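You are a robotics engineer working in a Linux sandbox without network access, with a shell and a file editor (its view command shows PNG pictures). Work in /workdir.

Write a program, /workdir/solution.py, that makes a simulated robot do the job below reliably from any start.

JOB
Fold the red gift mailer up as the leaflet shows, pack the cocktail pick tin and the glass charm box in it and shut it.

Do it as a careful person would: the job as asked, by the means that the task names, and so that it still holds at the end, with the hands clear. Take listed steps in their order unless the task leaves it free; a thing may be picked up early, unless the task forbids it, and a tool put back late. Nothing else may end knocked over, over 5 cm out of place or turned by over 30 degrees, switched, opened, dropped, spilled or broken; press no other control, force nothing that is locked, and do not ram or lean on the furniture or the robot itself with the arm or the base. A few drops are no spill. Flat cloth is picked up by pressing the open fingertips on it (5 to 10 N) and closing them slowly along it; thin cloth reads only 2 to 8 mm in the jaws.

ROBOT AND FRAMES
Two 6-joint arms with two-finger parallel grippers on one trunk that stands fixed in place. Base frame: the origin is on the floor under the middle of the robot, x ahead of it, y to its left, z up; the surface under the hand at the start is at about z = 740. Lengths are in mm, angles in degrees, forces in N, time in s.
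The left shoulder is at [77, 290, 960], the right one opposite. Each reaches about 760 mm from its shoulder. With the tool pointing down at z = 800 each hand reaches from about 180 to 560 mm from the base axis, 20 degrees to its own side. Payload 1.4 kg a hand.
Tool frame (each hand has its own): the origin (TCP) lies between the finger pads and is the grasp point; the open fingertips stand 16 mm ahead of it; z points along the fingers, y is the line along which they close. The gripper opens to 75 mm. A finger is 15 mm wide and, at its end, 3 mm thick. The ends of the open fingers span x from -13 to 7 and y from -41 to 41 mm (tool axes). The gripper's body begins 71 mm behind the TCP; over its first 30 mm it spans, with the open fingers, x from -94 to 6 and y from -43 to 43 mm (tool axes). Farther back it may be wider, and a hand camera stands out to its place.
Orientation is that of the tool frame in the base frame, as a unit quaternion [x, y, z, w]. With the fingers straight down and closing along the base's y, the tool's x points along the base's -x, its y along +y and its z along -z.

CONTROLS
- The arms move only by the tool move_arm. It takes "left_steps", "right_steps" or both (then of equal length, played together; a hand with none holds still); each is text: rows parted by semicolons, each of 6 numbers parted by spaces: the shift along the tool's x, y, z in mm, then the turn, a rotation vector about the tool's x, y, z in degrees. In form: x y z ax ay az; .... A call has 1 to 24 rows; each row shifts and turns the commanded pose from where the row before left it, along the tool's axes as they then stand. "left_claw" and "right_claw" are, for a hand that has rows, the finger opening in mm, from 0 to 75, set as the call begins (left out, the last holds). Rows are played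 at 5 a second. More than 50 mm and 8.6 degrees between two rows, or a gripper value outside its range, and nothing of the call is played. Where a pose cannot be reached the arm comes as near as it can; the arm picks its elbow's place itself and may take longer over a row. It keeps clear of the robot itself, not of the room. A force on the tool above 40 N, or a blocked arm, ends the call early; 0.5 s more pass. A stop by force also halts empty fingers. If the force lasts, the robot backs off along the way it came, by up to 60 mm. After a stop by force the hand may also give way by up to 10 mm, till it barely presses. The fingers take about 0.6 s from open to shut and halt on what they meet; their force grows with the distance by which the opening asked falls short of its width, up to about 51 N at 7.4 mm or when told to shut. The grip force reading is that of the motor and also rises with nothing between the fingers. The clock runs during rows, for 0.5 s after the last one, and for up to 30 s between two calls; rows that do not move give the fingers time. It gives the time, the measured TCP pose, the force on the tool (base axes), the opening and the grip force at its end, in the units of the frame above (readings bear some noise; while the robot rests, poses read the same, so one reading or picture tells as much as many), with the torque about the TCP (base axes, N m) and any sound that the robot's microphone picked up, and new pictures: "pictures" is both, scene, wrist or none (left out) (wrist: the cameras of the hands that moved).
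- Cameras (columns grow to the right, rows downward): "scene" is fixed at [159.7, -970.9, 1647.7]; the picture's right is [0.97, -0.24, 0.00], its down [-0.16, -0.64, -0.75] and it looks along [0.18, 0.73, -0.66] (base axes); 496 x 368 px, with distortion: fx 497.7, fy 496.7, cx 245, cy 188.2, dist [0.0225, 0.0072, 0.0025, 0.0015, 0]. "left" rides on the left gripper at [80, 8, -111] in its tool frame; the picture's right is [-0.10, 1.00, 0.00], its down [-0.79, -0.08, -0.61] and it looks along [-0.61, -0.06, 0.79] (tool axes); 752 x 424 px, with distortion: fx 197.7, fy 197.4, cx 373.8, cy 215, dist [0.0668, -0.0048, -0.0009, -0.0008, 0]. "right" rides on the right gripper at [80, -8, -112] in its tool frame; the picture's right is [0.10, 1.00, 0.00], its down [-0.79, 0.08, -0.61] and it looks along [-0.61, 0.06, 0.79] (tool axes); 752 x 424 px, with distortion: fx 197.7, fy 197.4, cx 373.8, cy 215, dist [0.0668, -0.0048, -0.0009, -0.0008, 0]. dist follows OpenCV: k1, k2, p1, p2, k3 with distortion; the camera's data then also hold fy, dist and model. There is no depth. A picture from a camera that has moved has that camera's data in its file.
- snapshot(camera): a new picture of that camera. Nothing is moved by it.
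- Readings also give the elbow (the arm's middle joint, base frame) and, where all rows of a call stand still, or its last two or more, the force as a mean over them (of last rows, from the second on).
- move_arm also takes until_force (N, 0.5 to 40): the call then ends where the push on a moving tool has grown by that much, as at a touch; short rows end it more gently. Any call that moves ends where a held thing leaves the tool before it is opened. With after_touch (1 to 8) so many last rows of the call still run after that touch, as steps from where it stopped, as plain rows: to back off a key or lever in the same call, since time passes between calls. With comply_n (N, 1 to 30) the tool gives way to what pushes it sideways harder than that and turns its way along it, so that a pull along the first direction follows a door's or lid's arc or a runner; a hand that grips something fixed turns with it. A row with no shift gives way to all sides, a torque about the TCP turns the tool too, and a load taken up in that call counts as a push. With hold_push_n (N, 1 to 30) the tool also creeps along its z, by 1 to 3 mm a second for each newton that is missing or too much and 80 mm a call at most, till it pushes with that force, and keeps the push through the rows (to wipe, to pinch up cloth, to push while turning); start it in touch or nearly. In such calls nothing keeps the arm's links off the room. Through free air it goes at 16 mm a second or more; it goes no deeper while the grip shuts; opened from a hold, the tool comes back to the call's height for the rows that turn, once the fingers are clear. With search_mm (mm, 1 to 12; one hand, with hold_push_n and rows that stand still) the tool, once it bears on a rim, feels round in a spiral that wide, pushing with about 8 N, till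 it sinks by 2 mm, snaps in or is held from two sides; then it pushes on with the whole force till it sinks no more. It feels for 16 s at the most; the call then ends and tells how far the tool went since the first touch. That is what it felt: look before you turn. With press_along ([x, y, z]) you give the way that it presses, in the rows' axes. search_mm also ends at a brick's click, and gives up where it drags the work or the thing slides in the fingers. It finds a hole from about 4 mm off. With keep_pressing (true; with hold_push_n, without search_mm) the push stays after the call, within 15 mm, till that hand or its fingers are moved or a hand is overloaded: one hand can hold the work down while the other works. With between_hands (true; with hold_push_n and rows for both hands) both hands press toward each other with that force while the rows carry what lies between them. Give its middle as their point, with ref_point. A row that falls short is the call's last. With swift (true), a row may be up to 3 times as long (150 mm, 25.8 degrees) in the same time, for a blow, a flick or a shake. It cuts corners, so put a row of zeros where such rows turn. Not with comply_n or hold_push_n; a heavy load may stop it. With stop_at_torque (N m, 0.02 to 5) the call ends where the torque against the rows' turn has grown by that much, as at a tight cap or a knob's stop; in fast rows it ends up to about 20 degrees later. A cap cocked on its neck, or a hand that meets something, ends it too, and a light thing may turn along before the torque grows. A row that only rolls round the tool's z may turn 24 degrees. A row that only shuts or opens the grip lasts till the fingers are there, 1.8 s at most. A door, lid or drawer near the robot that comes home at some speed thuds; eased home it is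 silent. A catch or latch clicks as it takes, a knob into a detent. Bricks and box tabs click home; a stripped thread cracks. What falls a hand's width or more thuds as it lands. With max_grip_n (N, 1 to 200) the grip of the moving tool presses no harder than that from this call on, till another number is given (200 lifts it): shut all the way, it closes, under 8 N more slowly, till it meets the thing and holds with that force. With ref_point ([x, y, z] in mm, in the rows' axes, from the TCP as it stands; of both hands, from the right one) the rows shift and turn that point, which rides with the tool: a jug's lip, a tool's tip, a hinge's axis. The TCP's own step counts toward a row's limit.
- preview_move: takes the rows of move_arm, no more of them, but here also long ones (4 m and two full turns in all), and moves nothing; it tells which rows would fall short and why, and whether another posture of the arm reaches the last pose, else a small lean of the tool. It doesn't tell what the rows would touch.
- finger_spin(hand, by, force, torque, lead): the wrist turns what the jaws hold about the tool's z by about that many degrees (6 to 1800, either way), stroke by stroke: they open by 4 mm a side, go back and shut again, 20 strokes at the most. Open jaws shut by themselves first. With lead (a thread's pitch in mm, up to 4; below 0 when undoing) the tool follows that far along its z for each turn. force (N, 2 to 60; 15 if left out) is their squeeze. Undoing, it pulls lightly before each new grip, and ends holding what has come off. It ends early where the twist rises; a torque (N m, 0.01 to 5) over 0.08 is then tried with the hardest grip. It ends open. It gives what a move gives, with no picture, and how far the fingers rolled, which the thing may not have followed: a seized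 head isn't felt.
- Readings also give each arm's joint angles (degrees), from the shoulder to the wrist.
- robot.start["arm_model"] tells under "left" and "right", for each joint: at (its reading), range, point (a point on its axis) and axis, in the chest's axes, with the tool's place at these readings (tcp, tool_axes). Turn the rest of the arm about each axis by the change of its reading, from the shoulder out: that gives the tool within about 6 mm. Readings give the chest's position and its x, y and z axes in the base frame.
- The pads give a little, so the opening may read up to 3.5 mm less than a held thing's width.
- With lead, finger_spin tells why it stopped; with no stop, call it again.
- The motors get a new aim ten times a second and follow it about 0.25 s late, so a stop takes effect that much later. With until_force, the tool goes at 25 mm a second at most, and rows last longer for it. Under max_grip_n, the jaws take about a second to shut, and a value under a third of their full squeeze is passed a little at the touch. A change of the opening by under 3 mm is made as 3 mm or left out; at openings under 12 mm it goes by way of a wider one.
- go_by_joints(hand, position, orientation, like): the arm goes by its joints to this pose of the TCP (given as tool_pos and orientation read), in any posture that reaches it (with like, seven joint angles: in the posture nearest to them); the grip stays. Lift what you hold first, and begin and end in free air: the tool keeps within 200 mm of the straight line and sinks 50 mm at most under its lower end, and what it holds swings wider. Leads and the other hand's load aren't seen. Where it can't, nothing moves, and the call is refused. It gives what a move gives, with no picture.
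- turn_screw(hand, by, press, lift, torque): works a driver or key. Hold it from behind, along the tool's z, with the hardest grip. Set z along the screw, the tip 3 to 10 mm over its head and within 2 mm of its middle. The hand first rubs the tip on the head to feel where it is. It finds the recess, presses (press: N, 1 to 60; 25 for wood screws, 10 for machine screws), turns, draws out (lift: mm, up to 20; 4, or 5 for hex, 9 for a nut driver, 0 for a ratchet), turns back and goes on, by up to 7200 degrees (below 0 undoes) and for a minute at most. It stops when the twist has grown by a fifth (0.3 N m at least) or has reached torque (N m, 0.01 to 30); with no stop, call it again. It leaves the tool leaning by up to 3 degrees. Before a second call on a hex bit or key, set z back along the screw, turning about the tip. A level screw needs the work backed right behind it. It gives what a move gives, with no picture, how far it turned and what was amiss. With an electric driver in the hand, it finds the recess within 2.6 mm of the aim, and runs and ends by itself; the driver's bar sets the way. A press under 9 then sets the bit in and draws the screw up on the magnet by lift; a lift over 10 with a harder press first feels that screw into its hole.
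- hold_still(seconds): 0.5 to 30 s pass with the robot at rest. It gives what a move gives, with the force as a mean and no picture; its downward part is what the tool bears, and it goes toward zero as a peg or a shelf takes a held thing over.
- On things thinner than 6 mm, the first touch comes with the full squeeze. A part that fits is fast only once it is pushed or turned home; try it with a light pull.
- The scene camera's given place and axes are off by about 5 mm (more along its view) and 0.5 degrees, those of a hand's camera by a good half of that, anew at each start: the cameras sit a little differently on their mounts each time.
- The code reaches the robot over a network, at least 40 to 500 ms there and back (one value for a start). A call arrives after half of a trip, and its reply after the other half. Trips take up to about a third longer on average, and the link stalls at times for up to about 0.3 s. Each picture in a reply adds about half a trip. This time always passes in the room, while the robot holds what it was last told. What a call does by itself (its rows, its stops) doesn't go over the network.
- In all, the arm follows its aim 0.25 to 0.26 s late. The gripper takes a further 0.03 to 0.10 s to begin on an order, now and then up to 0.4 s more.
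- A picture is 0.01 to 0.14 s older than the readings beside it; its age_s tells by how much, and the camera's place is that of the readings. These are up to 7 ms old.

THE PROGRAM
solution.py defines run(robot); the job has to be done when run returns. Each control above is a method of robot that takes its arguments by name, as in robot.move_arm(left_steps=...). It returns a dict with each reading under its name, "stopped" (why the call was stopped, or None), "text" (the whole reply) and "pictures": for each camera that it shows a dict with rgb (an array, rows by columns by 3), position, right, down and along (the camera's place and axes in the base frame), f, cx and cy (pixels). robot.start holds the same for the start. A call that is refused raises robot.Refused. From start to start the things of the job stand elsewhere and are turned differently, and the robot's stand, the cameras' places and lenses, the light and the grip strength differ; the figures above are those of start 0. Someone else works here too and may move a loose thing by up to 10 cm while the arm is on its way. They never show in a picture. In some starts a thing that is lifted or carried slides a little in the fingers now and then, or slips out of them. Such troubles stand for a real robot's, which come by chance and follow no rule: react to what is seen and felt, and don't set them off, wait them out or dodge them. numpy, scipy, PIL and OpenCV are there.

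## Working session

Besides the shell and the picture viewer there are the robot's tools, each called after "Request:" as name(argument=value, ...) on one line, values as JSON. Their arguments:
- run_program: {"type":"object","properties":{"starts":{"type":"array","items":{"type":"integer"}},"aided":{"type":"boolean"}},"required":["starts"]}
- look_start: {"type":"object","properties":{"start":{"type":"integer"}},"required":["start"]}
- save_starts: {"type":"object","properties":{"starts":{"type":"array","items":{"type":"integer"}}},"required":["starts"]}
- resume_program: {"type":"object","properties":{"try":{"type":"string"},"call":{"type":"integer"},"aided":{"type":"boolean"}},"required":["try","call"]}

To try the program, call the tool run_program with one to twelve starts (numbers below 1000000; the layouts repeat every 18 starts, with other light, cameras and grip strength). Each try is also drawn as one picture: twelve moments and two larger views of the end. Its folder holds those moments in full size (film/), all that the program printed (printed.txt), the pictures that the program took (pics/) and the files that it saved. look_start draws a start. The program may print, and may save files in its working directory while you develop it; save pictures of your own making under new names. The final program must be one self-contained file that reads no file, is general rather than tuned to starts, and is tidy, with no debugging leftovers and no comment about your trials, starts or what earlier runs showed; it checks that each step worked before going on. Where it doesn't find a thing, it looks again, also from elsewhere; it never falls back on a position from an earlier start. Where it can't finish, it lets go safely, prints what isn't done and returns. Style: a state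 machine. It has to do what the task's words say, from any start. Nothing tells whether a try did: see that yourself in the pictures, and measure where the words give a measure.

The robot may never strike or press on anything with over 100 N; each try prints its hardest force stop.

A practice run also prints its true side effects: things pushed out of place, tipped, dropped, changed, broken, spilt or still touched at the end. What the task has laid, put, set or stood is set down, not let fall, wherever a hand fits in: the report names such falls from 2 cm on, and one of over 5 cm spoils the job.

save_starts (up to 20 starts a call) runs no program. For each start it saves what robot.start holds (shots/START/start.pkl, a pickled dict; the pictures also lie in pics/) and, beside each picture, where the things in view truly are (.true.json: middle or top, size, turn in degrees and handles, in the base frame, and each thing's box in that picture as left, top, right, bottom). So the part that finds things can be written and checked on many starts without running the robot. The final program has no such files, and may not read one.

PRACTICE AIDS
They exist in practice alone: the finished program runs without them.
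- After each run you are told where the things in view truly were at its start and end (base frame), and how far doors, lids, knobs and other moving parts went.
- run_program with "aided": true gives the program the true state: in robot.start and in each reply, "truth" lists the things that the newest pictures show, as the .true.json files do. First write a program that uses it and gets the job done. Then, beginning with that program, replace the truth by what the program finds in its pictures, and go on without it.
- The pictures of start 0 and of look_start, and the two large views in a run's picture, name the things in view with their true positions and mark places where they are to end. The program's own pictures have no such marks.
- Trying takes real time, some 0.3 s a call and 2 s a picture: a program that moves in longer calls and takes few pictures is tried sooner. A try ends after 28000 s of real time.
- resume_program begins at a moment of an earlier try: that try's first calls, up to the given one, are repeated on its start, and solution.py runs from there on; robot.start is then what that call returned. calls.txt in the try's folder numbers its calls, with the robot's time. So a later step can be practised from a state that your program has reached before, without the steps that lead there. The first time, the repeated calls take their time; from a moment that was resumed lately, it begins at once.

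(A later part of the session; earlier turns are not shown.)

```bash
cd /workdir && sed -n 1,340p src/e_hands.py
```

```text
# ----------------------------------------------------------- the hand work

LID_HINGE = vec(0, 57, 64.25)


def front_point(u, angle, height):
    """A point of the front wall, which stands at angle."""
    cos, sin = cos_sin(angle)
    return vec(u, -56.5 - height * cos, THICK / 2 + height * sin)


def ear_point(side, end, wall, angle, radius, height, behind):
    """A point just behind an ear of the front (end -1) or back (end 1) wall, and the way that it folds."""
    (wall_cos, wall_sin), (cos, sin) = cos_sin(wall), cos_sin(angle)
    up, inside = vec(0, end * wall_cos, wall_sin), vec(0, -end * wall_sin, wall_cos)
    radial, onward = side * U * cos + inside * sin, inside * cos - side * U * sin
    return vec(side * 90, end * 56.5, THICK / 2) + height * up + radius * radial - behind * onward, onward


def lid_point(lid, along, u=0.0, above=0.0):
    cos, sin = cos_sin(lid)
    return LID_HINGE + vec(u, above * cos - along * sin, above * sin + along * cos)


def flap_point(lid, flap, along, u=0.0, above=0.0):
    return lid_point(lid, 109.5) + lid_point(lid + flap, along, u, above) - LID_HINGE


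class Hands(Rig):
    """The folds, one method each. They begin and end with the hands in free air."""

    def stand_by(self, shift=0.0):
        """Takes both hands out to the sides and takes pictures from there."""
        x, y = np.clip(self.mailer.place[0] - 30, 290, 370), 0.6 * self.mailer.place[1]
        self.go({side: self.fixed(x + shift / 2, y - side * (245 + shift), 150 + abs(shift),
                                  tool(90 * side, 35 - max(0, shift) / 3, 180 + side * 20)) for side in SIDES},
                claws=both(75), rest=2, grip=200, pictures="both")
        for side, arm in self.arms.items():
            if norm(self.tip(side) - self.aimed(side).at) > 12:
                arm.trim, arm.command = np.zeros(6), arm.pose
                arm.restart()

    def withdraw(self):
        """Lets go of the card and draws both hands out of the mailer."""
        self.relax(*SIDES)
        self.go({side: Step(self.tip(side), self.axes(side)) for side in SIDES}, exact=False)
        self.put_load_back()
        self.play(both([np.zeros(6)] * 3), {side: min(75, arm.opening + 20) for side, arm in self.arms.items()}, 200)
        ways = {}
        for side in SIDES:
            axes = self.axes(side)
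            u, v, z = self.tip(side) - 40 * axes[:, 2]
            ways[side] = [Step((u, v, z), axes), Step((u, v, max(z, 95)), axes),
                          Step((side * max(side * u, 200), v, max(z, 120)), axes)]
        self.go(ways, stride=20, exact=False)

    def pin(self, side, u, v, axes, force):
        """Holds the card down on the table with the fingertips; returns the waypoint that does so."""
        self.settle({side: Step((u, v, 14), axes)}, within=2)
        self.go({side: Step((u, v, 4), axes, -3 * Z)}, stride=6)
        self.go({side: Step(self.tip(side), axes, -force * Z)})
        return Step(self.tip(side), axes, -force * Z)

    def pinch(self, sides, what, grip):
        """Shuts the fingers on a sheet of card."""
        self.claw(sides, 0, grip, rows=6)
        if not all(1 < self.arms[side].opening < 8 for side in sides):
            raise Trouble(f"the fingers missed {what}")

    def swing(self, side, centre, radius, angles, axes, push, start=V, squeeze=0.0, most=9.0, finger=0.0, give=0.5):
        """Carries a fingertip round a crease, pushing the harder the more it lags. Returns the last push."""
        stretch = 0.0
        for angle in angles:
            cos, sin = cos_sin(angle)
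            radial, onward = start * cos + Z * sin, Z * cos - start * sin
            self.go({side: Step(centre + (radius + stretch) * radial, axes, push * onward - squeeze * radial, finger)},
                    stride=12)
            reached = self.tip(side, finger) - centre
            push = np.clip(push - 0.7 * (onward @ self.stiffness(side) @ onward) * (reached @ onward), -2, most)
            stretch = np.clip(give * (reached @ radial - radius), -12, 12)
        return push

    def slide(self, sides, goal, down):
        """Takes the mailer to goal with the hands that are on it; a single hand has to turn with it."""
        spots, axes = {side: self.tip(side) for side in sides}, {side: self.axes(side) for side in sides}
        start, way = self.mailer.place, goal - self.mailer.place
        count = int(max(norm(way[:2]) / 25, abs(way[2]) / 7)) + 1
        for index in range(1, count + 6):
            self.mailer.place = start + way * min(1, index / count)
            if len(sides) > 1:
                axes = {side: self.axes(side) for side in sides}
            lag = {side: (spots[side] - self.tip(side)) * (1, 1, 0) for side in sides}
            if index > count and max(map(norm, lag.values())) < 4:
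                break
            self.track({side: Step(spots[side], axes[side], down * (0.4 * lag[side] / max(4, norm(lag[side])) - Z))
                        for side in sides}, gain=0.8, level=True, stride=12)
        self.relax(*sides)

    def drag_spot(self, side, goal):
        """Where and how a hand presses on the blank. Tilting it toward the robot keeps the press from fading."""
        def in_base(spot, place):
            return vec(*place[:2], TABLE) + rotation(place[2] * Z) @ spot

        spots = [vec(side * 140, -35, 0), vec(side * 140, 10, 0), vec(side * 140, 40, 0), vec(side * 118, 85, 0)]
        spots = spots[:1 if self.mailer.angle["back"] > 12 else 4]
        places = self.mailer.place, goal
        spot = min(spots, key=lambda spot: max(abs(in_base(spot, place)[0] - 370) for place in places))
        for tilt in (14, 7, 0) if self.mailer.angle["back"] < 50 else (5,):
            axes = blade(180, tilt, 22 - tilt / 2, -side * 90)
            if min(self.arms[side].margin(in_base(spot + 28 * Z, place), axes) for place in places) > 12:
                break
        return spot, self.mailer.frame()[1].T @ axes

    def drag(self, goal):
        """Slides the blank by pressing on its flat side panels."""
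        spots, axes = {}, {}
        for side in SIDES:
            spots[side], axes[side] = self.drag_spot(side, goal)
        self.go({side: [Step(spots[side] + (side * 45, -10, 70), axes[side]), Step(spots[side] + 28 * Z, axes[side])]
                 for side in SIDES}, claws=both(0))
        self.go({side: Step(spots[side] + 5 * Z, axes[side], -2 * Z) for side in SIDES}, stride=8)
        self.go({side: Step(self.tip(side), axes[side], -9 * Z) for side in SIDES})
        self.slide(SIDES, goal, 9)
        self.go({side: [Step(self.tip(side) + rise, self.axes(side)) for rise in (0, 25 * Z, (side * 60, -10, 90))]
                 for side in SIDES})

    def tow(self, goal):
        """Slides the mailer by its front wall."""
        side = LEFT if self.mailer.place[1] > 0 else RIGHT
        self.pinch_front_wall(side, 30)
        self.slide([side], goal, 4)
        self.release_front_wall(side)

    def tour(self, side):
        """Sights the flat blank with one hand's camera from postures like those of the work."""
        for at, axes in (((side * 60, 125, 100), tool(90, 10, 270 + side * 20)),
                         ((side * 20, 145, 70), tool(90 + side * 80, 25, 270 + side * 80)),
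                         ((side * 10, 105, 80), tool(90 - side * 40, 15, 270 - side * 30)),
                         ((side * 60, 85, 60), tool(90, 30, 270))):
            self.go({side: Step(at, axes)}, rest=1, pictures="wrist")
            self.sight(side)
        self.go({side: Step((side * 230, 40, 140), tool(inward(side), 20, 270 + side * 20))})

    def flick_up_lid(self):
        """Catches the left wing's far edge on a finger pad, flicks it up, then lifts the lid from below."""
        holder, pusher, toward = blade(90, 0, 35, 0), blade(289, 10, 20, 199), heading(289)
        finger, edge = finger_toward(pusher, -toward, 60), vec(-100, 213, 0)

        def at_edge(gap, height, force=NO_FORCE):
            return Step(edge - gap * toward + height * Z, pusher, force, finger)

        self.go({RIGHT: [Step((80, 15, 90), holder), Step((-10, 15, 35), holder)],
                 LEFT: [Step((-170, 150, 110), pusher), at_edge(13, 40)]}, claws={RIGHT: 50, LEFT: 60})
        self.pin(RIGHT, -10, 15, holder, 26)
        if self.mailer.angle["back"] + self.mailer.angle["lid"] / 2 < 6:
            self.settle({LEFT: at_edge(13, 8.5)})
            self.go({LEFT: at_edge(13, 3.5, -6 * Z)}, stride=3, rest=1)
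            level = self.tip(LEFT, finger)[2]
            self.go({LEFT: [at_edge(10, level, -3 * Z), at_edge(3, level, 2 * toward - 3 * Z)]
                     + [at_edge(0, level, force * toward - 3 * Z) for force in np.arange(2, 6.1, 0.7)]}, stride=1.5)
            self.go({LEFT: at_edge(0, level, 6 * toward - Z)})
            centre = edge + toward * ((self.tip(LEFT, finger) - edge) @ toward) + vec(0, -156.5, level)
            arc = []
            for angle in range(5, 56, 5):
                cos, sin = cos_sin(angle)
                squeeze, push = np.interp(angle, (35, 60), (6, 3)), np.interp(angle, (0, 25), (1.5, 3))
                arc.append(Step(centre + 156.5 * vec(0, cos, sin), pusher,
                                push * vec(0, -sin, cos) + squeeze * vec(toward[0], -cos, -sin), finger))
            self.go({LEFT: arc}, stride=14)
            self.go({LEFT: [Step(at, pusher, finger=finger)
                            for at in (self.tip(LEFT, finger) + (0, 20, 10), (-150, 205, 125), (-112, 232, 45))]})
        self.go({LEFT: Step((-106, 228, 9), pusher, finger=finger)}, stride=20)
        centre = vec(-104, 56.5, -10)
        self.swing(LEFT, centre, 156, (8, 14, 20, 26, 32, 40, 48, 56, 64, 72, 80), pusher, 1.5,
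                   squeeze=1.5, finger=finger)
        self.go({LEFT: [Step(centre + 152 * vec(0, *cos_sin(angle)), pusher, finger=finger)
                        for angle in (70, 56, 42, 28)]}, stride=12)
        self.go({LEFT: [Step(at, pusher, finger=finger) for at in ((-125, 210, 110), (-200, 150, 125))]})
        self.lift([RIGHT], 30)
        self.go({RIGHT: Step((140, 0, 100), holder)})

    def crease_back_wall(self, depth):
        """Bends the back wall far past upright, to depth, so that it springs back to about upright."""
        holder, pusher, wall = blade(0, 0, 35, 180), tool(180, 45, -20), self.mailer.angle["back"]
        centre = vec(94, 62, -18)
        behind = centre + vec(2, 0, 0) + 156 * vec(0, *cos_sin(wall + 3))
        self.go({LEFT: Step((-198, 10, 35), holder),
                 RIGHT: [Step(at, pusher) for at in ((200, 60, 100), behind + (80, 10, 5), behind + (0, 14, -6))]},
                claws={LEFT: 50, RIGHT: 0})
        self.pin(LEFT, -198, 10, holder, 20)
        push = 0.5
        for angle in np.arange(90, wall + 9, -13)[::-1]:
            push = self.swing(RIGHT, centre, 154, [angle], pusher, push, squeeze=np.interp(angle, (50, 80), (2, 0)))
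        push = self.swing(RIGHT, vec(94, 60, 0), 136, (102, 114, 125), pusher, push)
        for u, radius in ((80, 120), (65, 100), (55, 80)):
            push = self.swing(RIGHT, vec(u, 60, 2), radius, [125], pusher, 1.15 * push, squeeze=1)
        self.swing(RIGHT, vec(55, 58, 4), 76, (132, 139, depth), pusher, push, most=3)
        cos, sin = cos_sin(depth - 2)
        self.go({RIGHT: Step(vec(55, 58, 4) + 76 * vec(0, cos, sin), pusher, 6 * vec(0, -sin, cos))}, stride=5)
        self.wait(25)
        self.go({RIGHT: [Step(at, pusher) for at in ((55, 14, 66), (70, 45, 85), (80, 85, 85), (190, 85, 130))]},
                stride=20)
        self.lift([LEFT], 60)

    def rock_back(self):
        """Pushes the standing lid back until the front of the blank rises from the table."""
        rocker, pincher = blade(90, 33, 15, 180), blade(90, 30, 15, 0)
        near = min(40, self.mailer.point("lid", 0, 220)[1] - 22)
        self.go({LEFT: [Step((-120, -30, 140), rocker), Step((-40, near, 165), rocker)],
                 RIGHT: [Step((130, -100, 120), pincher), Step((42, -125, 135), pincher)]},
                claws={LEFT: 0, RIGHT: 60})
        self.go({LEFT: [Step((-40, v, z), rocker) for v, z in ((62, 163), (100, 146), (122, 130), (143, 104))]},
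                stride=7, rest=1, pictures="both")

    def raise_front_wall(self):
        """Pinches the raised front wall and stands it up while the blank sinks back onto the table."""
        rocker, pincher = self.axes(LEFT), self.axes(RIGHT)
        grasp = self.mailer.point("front", 42, -92.5) + 20 * tool(90, 30, 0)[:, 2]
        self.go({RIGHT: Step(grasp - 55 * tool(90, 30, 0)[:, 2], pincher)})
        self.settle({RIGHT: Step(grasp, pincher)}, stride=12)
        self.claw([RIGHT], 26)
        self.go({LEFT: [Step(at, rocker) for at in ((-45, 100, 150), (-70, 45, 170), (-170, -10, 160))]}, stride=12)
        self.mailer.angle["base"] = 0
        self.claw([RIGHT], 0, grip=30, rows=6)
        for tilt, height, force in ((20, 14, 3), (8, 4, 6), (-3, 0, 9), (15, 0, 5), (32, 0, 2)):
            self.go({RIGHT: Step(front_point(42, 90 - tilt, 19) + (height - 1) * Z, blade(90, tilt, 15, 0),
                                 -force * Z)}, stride=5, twist=4)
        self.claw([RIGHT], 44)
        self.go({RIGHT: [Step(at, self.axes(RIGHT)) for at in ((55, -105, 75), (150, -90, 120))]}, stride=15)

    def crease_front_wall(self):
        """Bends the front wall far past upright, so that it springs back to about upright."""
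        holder, pusher, wall = blade(90, 4, 28, 180), blade(90, 28, 27, 0), min(self.mailer.angle["front"], 85)
        finger, centre = finger_toward(pusher, -V, 44), vec(36, -56.5, 2)

        def around(angle, radius=50, force=NO_FORCE):
            return Step(centre + radius * vec(0, *cos_sin(180 - angle)), pusher, force, finger)

        outside = around(wall - 20)
        self.go({LEFT: [Step((-110, 10, 110), holder), Step((-30, 28, 40), holder)],
                 RIGHT: Step(outside.at - 60 * pusher[:, 2], pusher, finger=finger)}, claws={LEFT: 0, RIGHT: 44})
        self.go({RIGHT: outside}, stride=10)
        pin, push = self.pin(LEFT, -30, 32, holder, 22), 2.0
        for angle in (60, 80, 100, 115, 128, 138):
            if angle > wall:
                self.go({LEFT: Step(pin.at, holder, pin.force - 0.3 * push * cos_sin(angle)[1] * V)})
                push = self.swing(RIGHT, centre, 50, [angle], pusher, push, -V, 1.5, 8, finger)
        self.go({RIGHT: around(140, force=vec(0, 5.4, -7.2))}, stride=5)
        self.wait(24)
        self.go({RIGHT: [around(angle, 52) for angle in (125, 100, 75, 62)]}, stride=10)
        self.go({RIGHT: [Step(at, pusher, finger=finger) for at in ((66, -115, 100), (160, -100, 125))]})
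        self.lift([LEFT], 25)
        self.go({LEFT: [Step(at, holder) for at in ((-70, 10, 100), (-160, -10, 120))]})

    def fold_back_ear(self, side):
        """Pushes a back ear in from behind with the shut fingers, while the other hand pins the base."""
        holder, poker = blade(90, 11, 30, outward(-side)), tool(inward(side), 45, 270)

        def ear(angle, radius=44, height=14, behind=6, wall=80):
            return ear_point(side, 1, wall, angle, radius, height, behind)

        def paddle(angle):
            return blade(90, np.interp(angle, (30, 110), (16, 21)), np.interp(angle, (30, 110), (42, 28)),
                         outward(side))

        self.go({-side: [Step((-side * 150, -4, 110), holder), Step((-side * 55, 1, 60), holder)],
                 side: [Step((side * 205, 75, 70), poker), Step(ear(-20, 52, 16)[0], poker)]}, claws=both(0))
        self.pin(-side, -side * 40, 6, holder, 22)
        self.settle({side: Step(ear(-14)[0], poker)}, within=2)
        self.go({side: [Step(at, poker, 1.5 * onward) for at, onward in map(ear, (10, 30, 48, 64))]}, stride=8)
        self.go({side: [Step((side * u, v, z), axes) for u, v, z, axes in (
            (150, 42, 18, poker), (185, 40, 25, poker), (185, 40, 25, paddle(0)), (155, 52, 16, paddle(0)),
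            (137, 51, 16, paddle(0)))]}, stride=20)
        for angle in (40, 65, 90, 115, 135, 148):
            at, onward = ear(angle, 40, 16, wall=80 if angle < 100 else 74)
            self.go({side: Step(at, paddle(angle), 1.5 * onward)}, stride=8)
        self.wait(6)
        self.go({side: [Step(ear(angle, 42, 18)[0], paddle(angle)) for angle in (125, 100, 75)]
                 + [Step((side * 150, 10, 60), paddle(75)), Step((side * 200, -10, 110), paddle(75))]}, stride=12)
        self.lift([-side], 90)

    def fold_front_ear(self, side):
        """Pinches a front ear from above and turns it in, while the other hand pins the far side panel."""
        holder, wall = blade(90, 5, 25, outward(-side)), self.mailer.angle["front"]

        def grasp(angle, height=36, turn=None):
            axes = rotation((90 - wall) * U) @ tool(0, 0, -90 - side * (90 - (angle if turn is None else turn)))
            return Step(ear_point(side, -1, wall, angle, 33, height, 0)[0], axes)

        start = max(5, self.mailer.angle["front ear", side])
        aside = Step((side * 165, -30, 105), grasp(110).axes)
        self.go({-side: [Step((-side * 200, -5, 100), holder), Step((-side * 175, -5, 40), holder)],
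                 side: [aside, grasp(start, 78, max(30, start))]}, claws={-side: 40, side: 36})
        self.pin(-side, -side * 160, -5, holder, 18)
        self.settle({side: grasp(start, 64, max(30, start))}, within=2)
        self.go({side: grasp(start, turn=max(30, start))}, stride=8)
        self.go({side: grasp(max(30, start))}, claws={side: 0}, stride=4, rest=3, grip=15)
        self.go({side: [grasp(angle) for angle in range(40, 151, 10) if angle > start]}, stride=8)
        self.wait(4)
        if self.arms[side].opening < 1:
            raise Trouble("the fingers missed the ear")
        self.go({side: [grasp(angle) for angle in np.linspace(150, 88, 7)]}, stride=8)
        self.claw([side], 24)
        self.go({side: [grasp(88, 78), aside]}, stride=12)
        self.lift([-side], 90)

    def pinch_front_wall(self, side, u=57):
        """Takes the front wall between the fingers; returns where."""
        wall = self.mailer.angle["front"]
        axes = blade(90, 90 - wall, 24, outward(side))
        self.go({side: [Step((side * 150, -55, 125), axes), Step(front_point(side * (u + 22), wall, 100), axes)]},
                claws={side: 36})
        self.settle({side: Step(front_point(side * (u + 12), wall, 72), axes)}, within=2)
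        self.go({side: Step(front_point(side * u, wall, 36), axes)}, stride=9)
        self.pinch([side], "the front wall", 30)
        return self.tip(side)

    def hold_by_front_wall(self, side, grasp):
        """Stands the pinched front wall upright and presses the mailer down by it."""
        axes = blade(90, 0, 24, outward(side))
        self.go({side: Step((grasp[0], -56.5, grasp[2]), axes, -3 * Z)}, stride=6)
        self.go({side: Step((grasp[0], -56.5, self.tip(side)[2]), axes, -16 * Z)})

    def release_front_wall(self, side):
        at, axes = self.tip(side), self.axes(side)
        self.go({side: Step(at, axes)})
        self.claw([side], 24)
        self.go({side: [Step(at + (side * 15, 0, 45), axes), Step((side * 150, -55, 125), axes)]}, stride=15)

    def push_back_wall(self, side, angles):
        """Sweeps a fingertip round the back wall's crease, at the height of a wing."""
        axes = tool(inward(side), 45, 270 + 70 * side)

        def around(u, angle):
            return Step(vec(side * u, 60, 0) + 136 * vec(0, *cos_sin(angle)), axes)

        self.go({side: [Step((side * 215, 0, 125), axes), around(195, angles[0]), around(102, angles[0])]},
                claws={side: 0})
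        self.go({side: [around(102, angle) for angle in angles[1:]]}, stride=10)
        self.go({side: [around(195, angles[-1]), Step((side * 225, 0, 130), axes)]}, stride=20)
```

```bash
cd /workdir && sed -n 340,670p src/e_hands.py
```

```text
        self.go({side: [around(195, angles[-1]), Step((side * 225, 0, 130), axes)]}, stride=20)

    def outer_wall_step(self, side, angle, opening, radius=None, push=1.2):
        """The back of the inner finger against the underside of a side panel that stands at angle."""
        cos, sin = cos_sin(angle)
        axes = blade(inward(side), np.interp(angle, (30, 90), (45, 30)), np.interp(angle, (30, 80), (10, 24)), 270)
        radial, onward = vec(side * cos, 0, sin), vec(-side * sin, 0, cos)
        at = vec(side * 93.3, np.interp(angle, (0, 50), (-22, 0)), THICK / 2) - 3 * onward
        return Step(at + (radius or np.interp(angle, (15, 90), (114, 104))) * radial, axes, push * onward,
                    finger_toward(axes, -side * U, opening))

    def reach_under_side(self, side):
        """Raises the mailer's front by its wall and puts a fingertip under a side panel."""
        grasp, axes = self.pinch_front_wall(-side), blade(inward(side), 45, 10, 270)
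        self.go({side: [Step((side * 215, -20, 110), blade(inward(side), 30, 10, 270)),
                        Step((side * 245, -25, 30), axes)]}, claws={side: 0})
        self.go({-side: Step(grasp + (0, 9, 38), blade(90, -4, 24, outward(-side)))}, stride=8)
        self.settle({side: Step((side * 240, -25, 10), axes)}, within=2)
        self.go({side: Step((side * 210, -25, 8), axes)}, stride=8)
        self.go({-side: Step((grasp[0], -56.5, grasp[2]), blade(90, 0, 24, outward(-side)), -3 * Z),
                 side: Step((side * 207, -22, 16), axes)}, stride=6)
        self.hold_by_front_wall(-side, grasp)

    def crease_outer_wall(self, side):
        """Bends a side panel up so far that it springs back to a slope with room for a finger below."""
        self.go({side: [self.outer_wall_step(side, angle, 0) for angle in (15, 30, 45, 60)]}, stride=12)
        self.go({side: [self.outer_wall_step(side, angle, 0, radius, 0)
                        for angle, radius in ((45, 110), (30, 112), (17, 116), (17, 160))]
                 + [Step((side * 255, -25, 110), self.outer_wall_step(side, 30, 0).axes)]}, stride=15)
        self.release_front_wall(-side)

    def roll_inner_wall(self, side):
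        """Stands the outer wall up and rolls the inner one over the ears, down into the box."""
        slope = self.mailer.angle["outer", side]
        under = max(9, slope - 10)
        self.go({side: [Step((side * 255, -25, 110), self.outer_wall_step(side, 30, 0).axes),
                        self.outer_wall_step(side, under, 0, 160, 0)]}, claws={side: 0})
        self.go({side: self.outer_wall_step(side, under, 0, 110, 0)}, stride=12)
        for angle, opening in ((30, 0), (50, 20), (70, 44), (90, 66)):
            if angle > slope:
                self.go({side: self.outer_wall_step(side, angle, opening)}, claws={side: opening}, stride=12)
        for angle, radius, tilt, opening in ((110, 39, 30, 66), (130, 38, 28, 66), (150, 40, 25, 66),
                                             (170, 44, 22, 68), (190, 48, 19, 66), (205, 51, 15, 58),
                                             (220, 52, 10, 49), (235, 52, 5, 39), (248, 51, 0, 30)):
            cos, sin = cos_sin(angle)
            axes, onward = blade(inward(side), tilt, 24, 270), vec(-side * sin, 0, cos)
            at = vec(side * (np.interp(angle, (90, 200), (92, 87.5)) + radius * cos), 0, 66 + radius * sin) - 3 * onward
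            self.track({side: Step(at, axes, 2 * (onward if angle < 180 else cos * Z),
                                   finger_toward(axes, -side * U, opening))},
                       claws={side: opening}, stride=6, rest=1)
        self.relax(side)

    def roll_curled_wall(self, side):
        """Rolls a side wall that has sprung open again: one finger stands it up, the other presses its curl down."""
        def outer_finger(at, tilt, opening, force=NO_FORCE):
            axes = blade(inward(side), tilt, 24, 270)
            return Step(at, axes, force, finger_toward(axes, side * U, opening))

        def behind(angle, out=0.0, push=0.0):
            cos, sin = cos_sin(angle)
            onward = vec(-side * sin, 0, cos)
            return outer_finger(vec(side * (93.3 + out), 0, THICK / 2) + 50 * vec(side * cos, 0, sin) - 2 * onward,
                                np.interp(angle, (20, 50, 70, 90), (52, 50, 36, 24)), 70, push * onward)

        under = max(16, self.mailer.angle["outer", side] - 12)
        self.go({side: [Step((side * 255, -15, 120), behind(under).axes), behind(under, 70)]}, claws={side: 70})
        self.go({side: [behind(under)] + [behind(angle, 0, 1.5) for angle in range(30, 91, 15) if angle > under]},
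                stride=8)
        for height, tilt, opening in ((46, 16, 54), (36, 10, 47), (27, 5, 39), (22, 0, 30)):
            self.track({side: outer_finger((side * 97, 0, height), tilt, opening, -Z)},
                       claws={side: opening}, stride=5, rest=1)
        self.relax(side)

    def seat_inner_wall(self, side):
        """Pinches a rolled wall. Rocking the hand slides the inner wall up over the base, then down into the slots."""
        def pinch(tilt, down=0.0, u=89, height=23):
            return Step((side * u, 0, height), blade(inward(side), tilt, 24, 270), -down * Z)

        arm, clicks = self.arms[side], self.clicks
        self.go({side: pinch(3, u=85, height=21)}, claws={side: 20}, stride=3, rest=3, grip=200)
        self.go({side: pinch(5, -1)}, claws={side: 0}, stride=3, rest=3)
        for tilt in (9, 14):
            if arm.opening > 16:
                self.go({side: pinch(tilt, -3)}, twist=3, rest=2)
        for tilt, down in ((0, 0), (-6, 10), (-8, 16)):
            if self.clicks < clicks + 2 and arm.opening < 18:
                self.go({side: pinch(tilt, down)}, twist=3, rest=3)
        self.go({side: Step(self.tip(side), self.axes(side))})
        self.claw([side], 34 if arm.opening < 14 else 60)
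        self.go({side: [Step(at, pinch(0).axes) for at in ((side * 90, -20, 80), (side * 170, -30, 115))]}, stride=12)

    def press_rim(self, side):
        """Presses a rolled side wall down until its tabs click into the base."""
        axes, clicks = blade(90, 12, 5, outward(side)), self.clicks
        self.go({side: Step((side * 95, -8, 98), axes)}, claws={side: 0})
        self.settle({side: Step((side * 87, -8, 76), axes)})
        self.go({side: Step((side * 87, -8, 66), axes, -3 * Z)}, stride=5)
        for force in (8, 14, 22):
            if self.clicks > clicks + 1 or self.tip(side)[2] < 60:
                break
            self.go({side: Step(self.tip(side), axes, -force * Z)}, rest=2)
        self.lift([side], 40)
        self.go({side: Step((side * 190, -20, 125), axes)})

    def grasp_of(self, item):
        """The nearer hand, and its lean and heading that suit the arm best for taking an item across its width."""
        side, tip = LEFT if item.place[1] > 0 else RIGHT, vec(*item.place[:2], TABLE)

        def comfort(option):
            margins = [self.arms[side].margin(tip + height * Z, blade(0, 0, *option)) for height in (5, 75)]
            return min(*margins, 25) - abs(option[0]) / 2 + 5 * heading(option[1]) @ heading(-side * 110)

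        return side, *max(itertools.product((0, 15, -15, 28, -28), item.place[2] + vec(0, 180)), key=comfort)

    def pick(self, item):
        """Takes an item after close looks at it. Returns the hand, its lean and its height over the item's foot."""
        def over(height):
            return self.fixed(*item.place[:2], height, blade(0, 0, lean, camera))

        def stays_put(height, within):
            believed = item.place.copy()
            self.go({side: over(height)}, claws={side: 75}, rest=2, grip=200, pictures="wrist")
            if not find_item(item, [self.views()[side]], 130):
                raise Trouble(f"the {item.name} is not where it was")
            DEV.item(self, item)  #D
            return norm((item.place - believed)[:2]) < within

        for _ in range(5):
            side, lean, camera = self.grasp_of(item)
            if stays_put(85, 20):
                camera += (item.place[2] - camera + 90) % 180 - 90
                if stays_put(40, 14):
                    break
                self.lift([side], 40)
        else:
            raise Trouble(f"the {item.name} does not stay in one place")
        camera += (item.place[2] - camera + 90) % 180 - 90
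        self.settle({side: over(32)})
        self.go({side: over(6)}, stride=8)
        if self.tip(side)[2] > 12:
            raise Trouble(f"a finger came down on the {item.name}")
        self.settle({side: over(6)})
        self.claw([side], 0, grip=12, rows=7)
        if not self.holds(side, item):
            raise Trouble(f"the fingers missed the {item.name}")
        height = self.tip(side)[2]
        self.load = side, item, (*item.place[:2], height, blade(0, 0, lean, camera))
        return side, lean, height

    def holds(self, side, item):
        return abs(self.arms[side].opening - item.size[1] + 1) < 5

    def carry(self, side, item, way, **options):
        self.go({side: way}, retries=0, **options)
        if not self.holds(side, item):
            raise Trouble(f"the {item.name} slipped out of the fingers")

    def set_down(self, side, item, at, axes):
        """Lowers a held item until it rests and opens the fingers."""
        self.settle({side: Step(at + 12 * Z, axes)}, stride=15, retries=0)
        self.carry(side, item, Step(at, axes, -2 * Z), stride=4, rest=2)
        self.go({side: Step(self.tip(side), axes)})
        self.claw([side], min(75, item.size[1] + 10))
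        self.load = None

    def put_load_back(self):
        """Sets an item that is still in the fingers down where it was taken from."""
        if self.load and self.holds(*self.load[:2]):
            side, item, origin = self.load
            spot, now = self.fixed(*origin), self.tip(side)
            height = 100 if abs(now[0]) < 200 else now[2] + 12
            self.carry(side, item, [Step((*now[:2], height), self.axes(side)), Step((*spot.at[:2], height), spot.axes)],
                       stride=20)
            self.set_down(side, item, spot.at, spot.axes)
        self.load = None

    def park(self, item):
        """Moves an item out of the way, close over the table."""
        side, lean, height = self.pick(item)
        outline, y = np.vstack(self.mailer.outlines(Z)), -side * 350
        while np.linalg.norm(outline[:, :2] - (400, y), axis=1).min() < 75:
            y -= side * 20
        spot = self.fixed(400, y, height, blade(0, 0, lean, -side * 90))
        self.carry(side, item, [Step(self.tip(side) + 14 * Z, self.axes(side)), Step(spot.at + 14 * Z, spot.axes)],
                   stride=20)
        item.place = vec(400, y, 90)
        self.set_down(side, item, spot.at, spot.axes)
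        self.lift([side], 80)

    def stow(self, item, v, floor):
        """Lays an item in the box; the hand tilts a little to keep clear of the lid."""
        side, lean, height = self.pick(item)
        axes = blade(90, 12, lean, outward(side))
        self.carry(side, item, [Step(self.tip(side) + 22 * Z, self.axes(side)), Step((side * 210, -10, 34), axes)],
                   stride=25)
        self.carry(side, item, [Step(at, axes) for at in ((side * 185, -10, 98), (0, v - 16, 98), (0, v - 8, 60))],
                   stride=25)
        self.set_down(side, item, vec(0, v, floor + height + item.size[1] / 10), axes)
        self.go({side: [Step((0, v - 16, 100), axes), Step((side * 170, -20, 125), axes)]}, stride=20)

    def crack_flap(self):
        """Pinches the upright tuck flap and works its crease."""
        lid = self.mailer.angle["back"] + self.mailer.angle["lid"] - 90

        def grasp(flap, along=26, force=NO_FORCE):
            return Step(flap_point(lid, flap, along, along + 14), blade(90, lid + flap, 45, 0), force)

        aside = Step((180, 20, 210), grasp(5).axes)
        self.go({RIGHT: [aside, Step(grasp(0, 75).at, aside.axes)]}, claws={RIGHT: 44})
        self.settle({RIGHT: grasp(0)}, within=2, stride=15)
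        self.pinch([RIGHT], "the flap", 25)
        self.go({RIGHT: [grasp(flap, force=vec(0, 1.2 * (flap > 15), -5)) for flap in np.linspace(10, 52, 5)]
                 + [grasp(flap, force=-5 * Z) for flap in np.linspace(42, 2, 4)] + [grasp(2)]}, stride=8)
        self.claw([RIGHT], 44)
        self.go({RIGHT: [Step(grasp(7, 70).at, grasp(2).axes), aside]}, stride=20)

    def tuck_wings(self):
        """Folds both wings in, lowers the lid by them till they enter the box, and pushes it on by the flap."""
        start = self.mailer.angle["back"] + self.mailer.angle["lid"] - 90

        def grasp(side, wing, lid, back=0.0, out=0.0, force=NO_FORCE):
            turn = rotation(lid * U) @ rotation(-side * wing * Z)
            axes = turn @ blade(0, 0, 36 - lid / 8, outward(side))
            at = lid_point(lid, 70, side * 82.3) + 38 * side * turn[:, 0] - back * axes[:, 2]
            return Step(at + out * vec(side, 0, 1 / 3), axes, force)

        bent = {side: self.mailer.angle["wing", side] for side in SIDES}
        self.go({side: [Step((side * 230, -10, 180), grasp(side, bent[side], start).axes),
                        grasp(side, bent[side], start, 50)] for side in SIDES}, claws=both(36))
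        self.go({side: grasp(side, bent[side], start) for side in SIDES}, stride=10)
        self.pinch(SIDES, "a wing", 25)
        self.go({side: [grasp(side, wing, start, force=-3 * Z) for wing in np.linspace(bent[side], 89, 10)[1:]]
                 + [grasp(side, 89, lid, force=-5 * Z) for lid in np.linspace(start, 44, 10)[1:]]
                 for side in SIDES}, stride=8)
        pusher, top = self.on_flap(44).axes, self.on_flap(44, -11).at
        self.go({RIGHT: grasp(RIGHT, 89, 44)})
        self.claw([RIGHT], 20)
        self.go({RIGHT: [grasp(RIGHT, 89, 44, 28), grasp(RIGHT, 89, 44, 28, 30),
                         Step((150, -20, 110), blade(90, 55, 10, -20)), Step((140, -30, 190), blade(90, 20, 20, 0)),
                         Step(top + (50, 0, 40), pusher)]}, stride=25)
        self.go({RIGHT: [Step(top + 25 * Z, pusher), Step(top + 2 * Z, pusher)]}, claws={RIGHT: 0}, stride=12)
        self.go({LEFT: grasp(LEFT, 89, 44)})
        self.claw([LEFT], 20)
        self.go({LEFT: [grasp(LEFT, 89, 44, 26), grasp(LEFT, 89, 44, 26, 30),
                        Step((-150, -15, 110), blade(90, 55, 10, 200)), Step((-190, 20, 135), blade(90, -8, 30, 180))]},
                stride=25)
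        self.lower_lid(46)

    def on_flap(self, lid, spring=0.0, force=NO_FORCE):
        """The shut fingers on the tuck flap; the steeper it hangs, the nearer to its crease."""
        flap = self.mailer.angle["flap"]
        along = np.interp(flap, (20, 45), (24, -10))
        at = flap_point(lid, flap + spring, along, 12, 3) if along > 0 else lid_point(lid, 109.5 + along, 12, 3)
        return Step(at, blade(90, 15, 22, 0), force)

    def lower_lid(self, start, approach=False):
        """Pushes the lid down so far that the wings hold it half shut."""
        top = self.on_flap(start)
        if approach:
            self.go({RIGHT: [Step(top.at + offset, top.axes) for offset in ((150, -20, 40), (0, 0, 40), (0, 0, 8))]},
                    claws={RIGHT: 0}, stride=20)
        self.go({RIGHT: [self.on_flap(start, 0, -1.5 * Z)]
                 + [self.on_flap(lid, 0, -1.5 * Z) for lid in np.arange(76, start, -6)[::-1]]}, stride=8)
        axes = self.axes(RIGHT)
        self.go({RIGHT: [self.on_flap(lid, -2) for lid in (66, 56, 46)]
                 + [Step((40, -105, 180), axes), Step((170, -70, 175), axes)]}, stride=12)

    def tuck_flap(self):
        """With one hand as a stop behind the box, curls the flap under and steers it in behind the front wall."""
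        lid, bent = self.mailer.angle["back"] + self.mailer.angle["lid"] - 90, self.mailer.angle["flap"]
        stop, upright = Step((5, 63, 51), blade(90, -23, 50, 180)), blade(90, -7, 48, 180)

        def backstop(force):
            return Step(stop.at, stop.axes, -force[1] * V)

        def at_edge(flap, ahead=0.0, force=NO_FORCE, tilt=None):
            now = np.interp(flap, (bent, max(80, bent + 25)), (lid, 50))
            shape = flap if tilt is None else tilt
            axes = blade(90, np.interp(shape, (35, 96), (-2, 14)), np.interp(shape, (35, 96), (42, 36)), 0)
            return Step(flap_point(now, flap, 54, -8) + (0, ahead - 8, -16), axes, force)

        def on_pad(at, tilt=27, force=NO_FORCE):
            axes = blade(90, tilt, 30, 0)
            return Step(at, axes, force, finger_toward(axes, -V, 56))

        behind = [Step((-160, 85, 125), upright), Step((-40, 82, 90), upright), Step(stop.at + 10 * V, stop.axes)]
        if bent < 42 or lid > 55:
            first = at_edge(bent, -14)
            self.go({LEFT: behind, RIGHT: [Step(first.at + (130, 0, 30), first.axes), first]}, claws=both(0), stride=20)
            self.go({LEFT: stop, RIGHT: at_edge(bent)}, stride=4, rest=1)
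            for flap, strength in ((32, 3), (46, 5), (60, 5), (76, 4), (94, 3.5)):
                if flap > bent + 5:
                    force = strength * unit(LID_HINGE - flap_point(lid, flap, 54))
                    self.track({LEFT: backstop(force), RIGHT: at_edge(flap, max(0, flap - 35) / 10, force)}, 3,
                               stride=5)
            self.relax(*SIDES)
            self.go({LEFT: stop, RIGHT: [at_edge(80), at_edge(60, tilt=70), at_edge(45, -15, tilt=70)]}, stride=10)
            self.go({RIGHT: [Step((0, -112, 150), self.axes(RIGHT)), Step((5, -95, 175), on_pad(Z).axes)]}, stride=20)
        else:
            self.go({LEFT: behind, RIGHT: on_pad((130, -95, 175))}, claws=both(0), stride=20)
            self.go({LEFT: stop}, stride=4, rest=1)
        self.go({RIGHT: [on_pad((5, -70, 172)), on_pad(flap_point(45, 48, 30, 4, 10))]}, claws={RIGHT: 58}, stride=15)
        for lid, flap, along, tilt, strength in (
                (45, 62, 30, 27, 2), (45, 80, 30, 27, 3.5), (45, 97, 30, 27, 4.5), (46, 112, 30, 27, 4.5),
                (49, 120, 30, 27, 4.5), (54, 120, 30, 27, 4.5), (59, 118, 30, 25, 4.5), (64, 113, 32, 20, 4),
                (69, 106, 33, 15, 3.5), (74, 100, 26, 8, 2.5)):
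            at = flap_point(lid, flap, along, 0, 1.5)
            force = strength * unit(LID_HINGE - at) - np.interp(lid, (54, 59, 69), (0, 2.5, 4)) * Z
            self.track({LEFT: backstop(0.8 * force), RIGHT: on_pad(at, tilt, force)}, stride=5, twist=4)
        self.relax(*SIDES)
        axes = self.axes(RIGHT)
        self.go({LEFT: stop, RIGHT: Step(self.tip(RIGHT, finger_toward(axes, V, 56)), axes, -4 * Z,
                                         finger_toward(axes, V, 74))}, claws={RIGHT: 75}, stride=6, rest=2)
        self.go({LEFT: [Step((0, 78, 80), stop.axes), Step((-170, 60, 135), upright)]}, stride=20)
        return self.push_lid_home(78)

    def push_lid_home(self, first, approach=()):
        """Lowers the lid with the rear fingertip of the open right hand. Tells whether it was felt to come home."""
        axes = blade(90, 10, 25, 0)
        rear = finger_toward(axes, V, 74)
        self.go({RIGHT: [Step(at, axes, finger=rear) for at in approach]
                 + [Step(lid_point(lid, 74, 4, 3), axes, -5 * Z, rear) for lid in np.linspace(first, 89, 3)]},
                stride=10 if approach else 6, rest=1)
        if 62 < self.tip(RIGHT, rear)[2] < 74:
            for force in (10, 18):
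                self.go({RIGHT: Step(self.tip(RIGHT), axes, -force * Z)}, rest=2)
        home = self.tip(RIGHT, rear)[2] < 69
        self.lift([RIGHT], 70)
        return home
```

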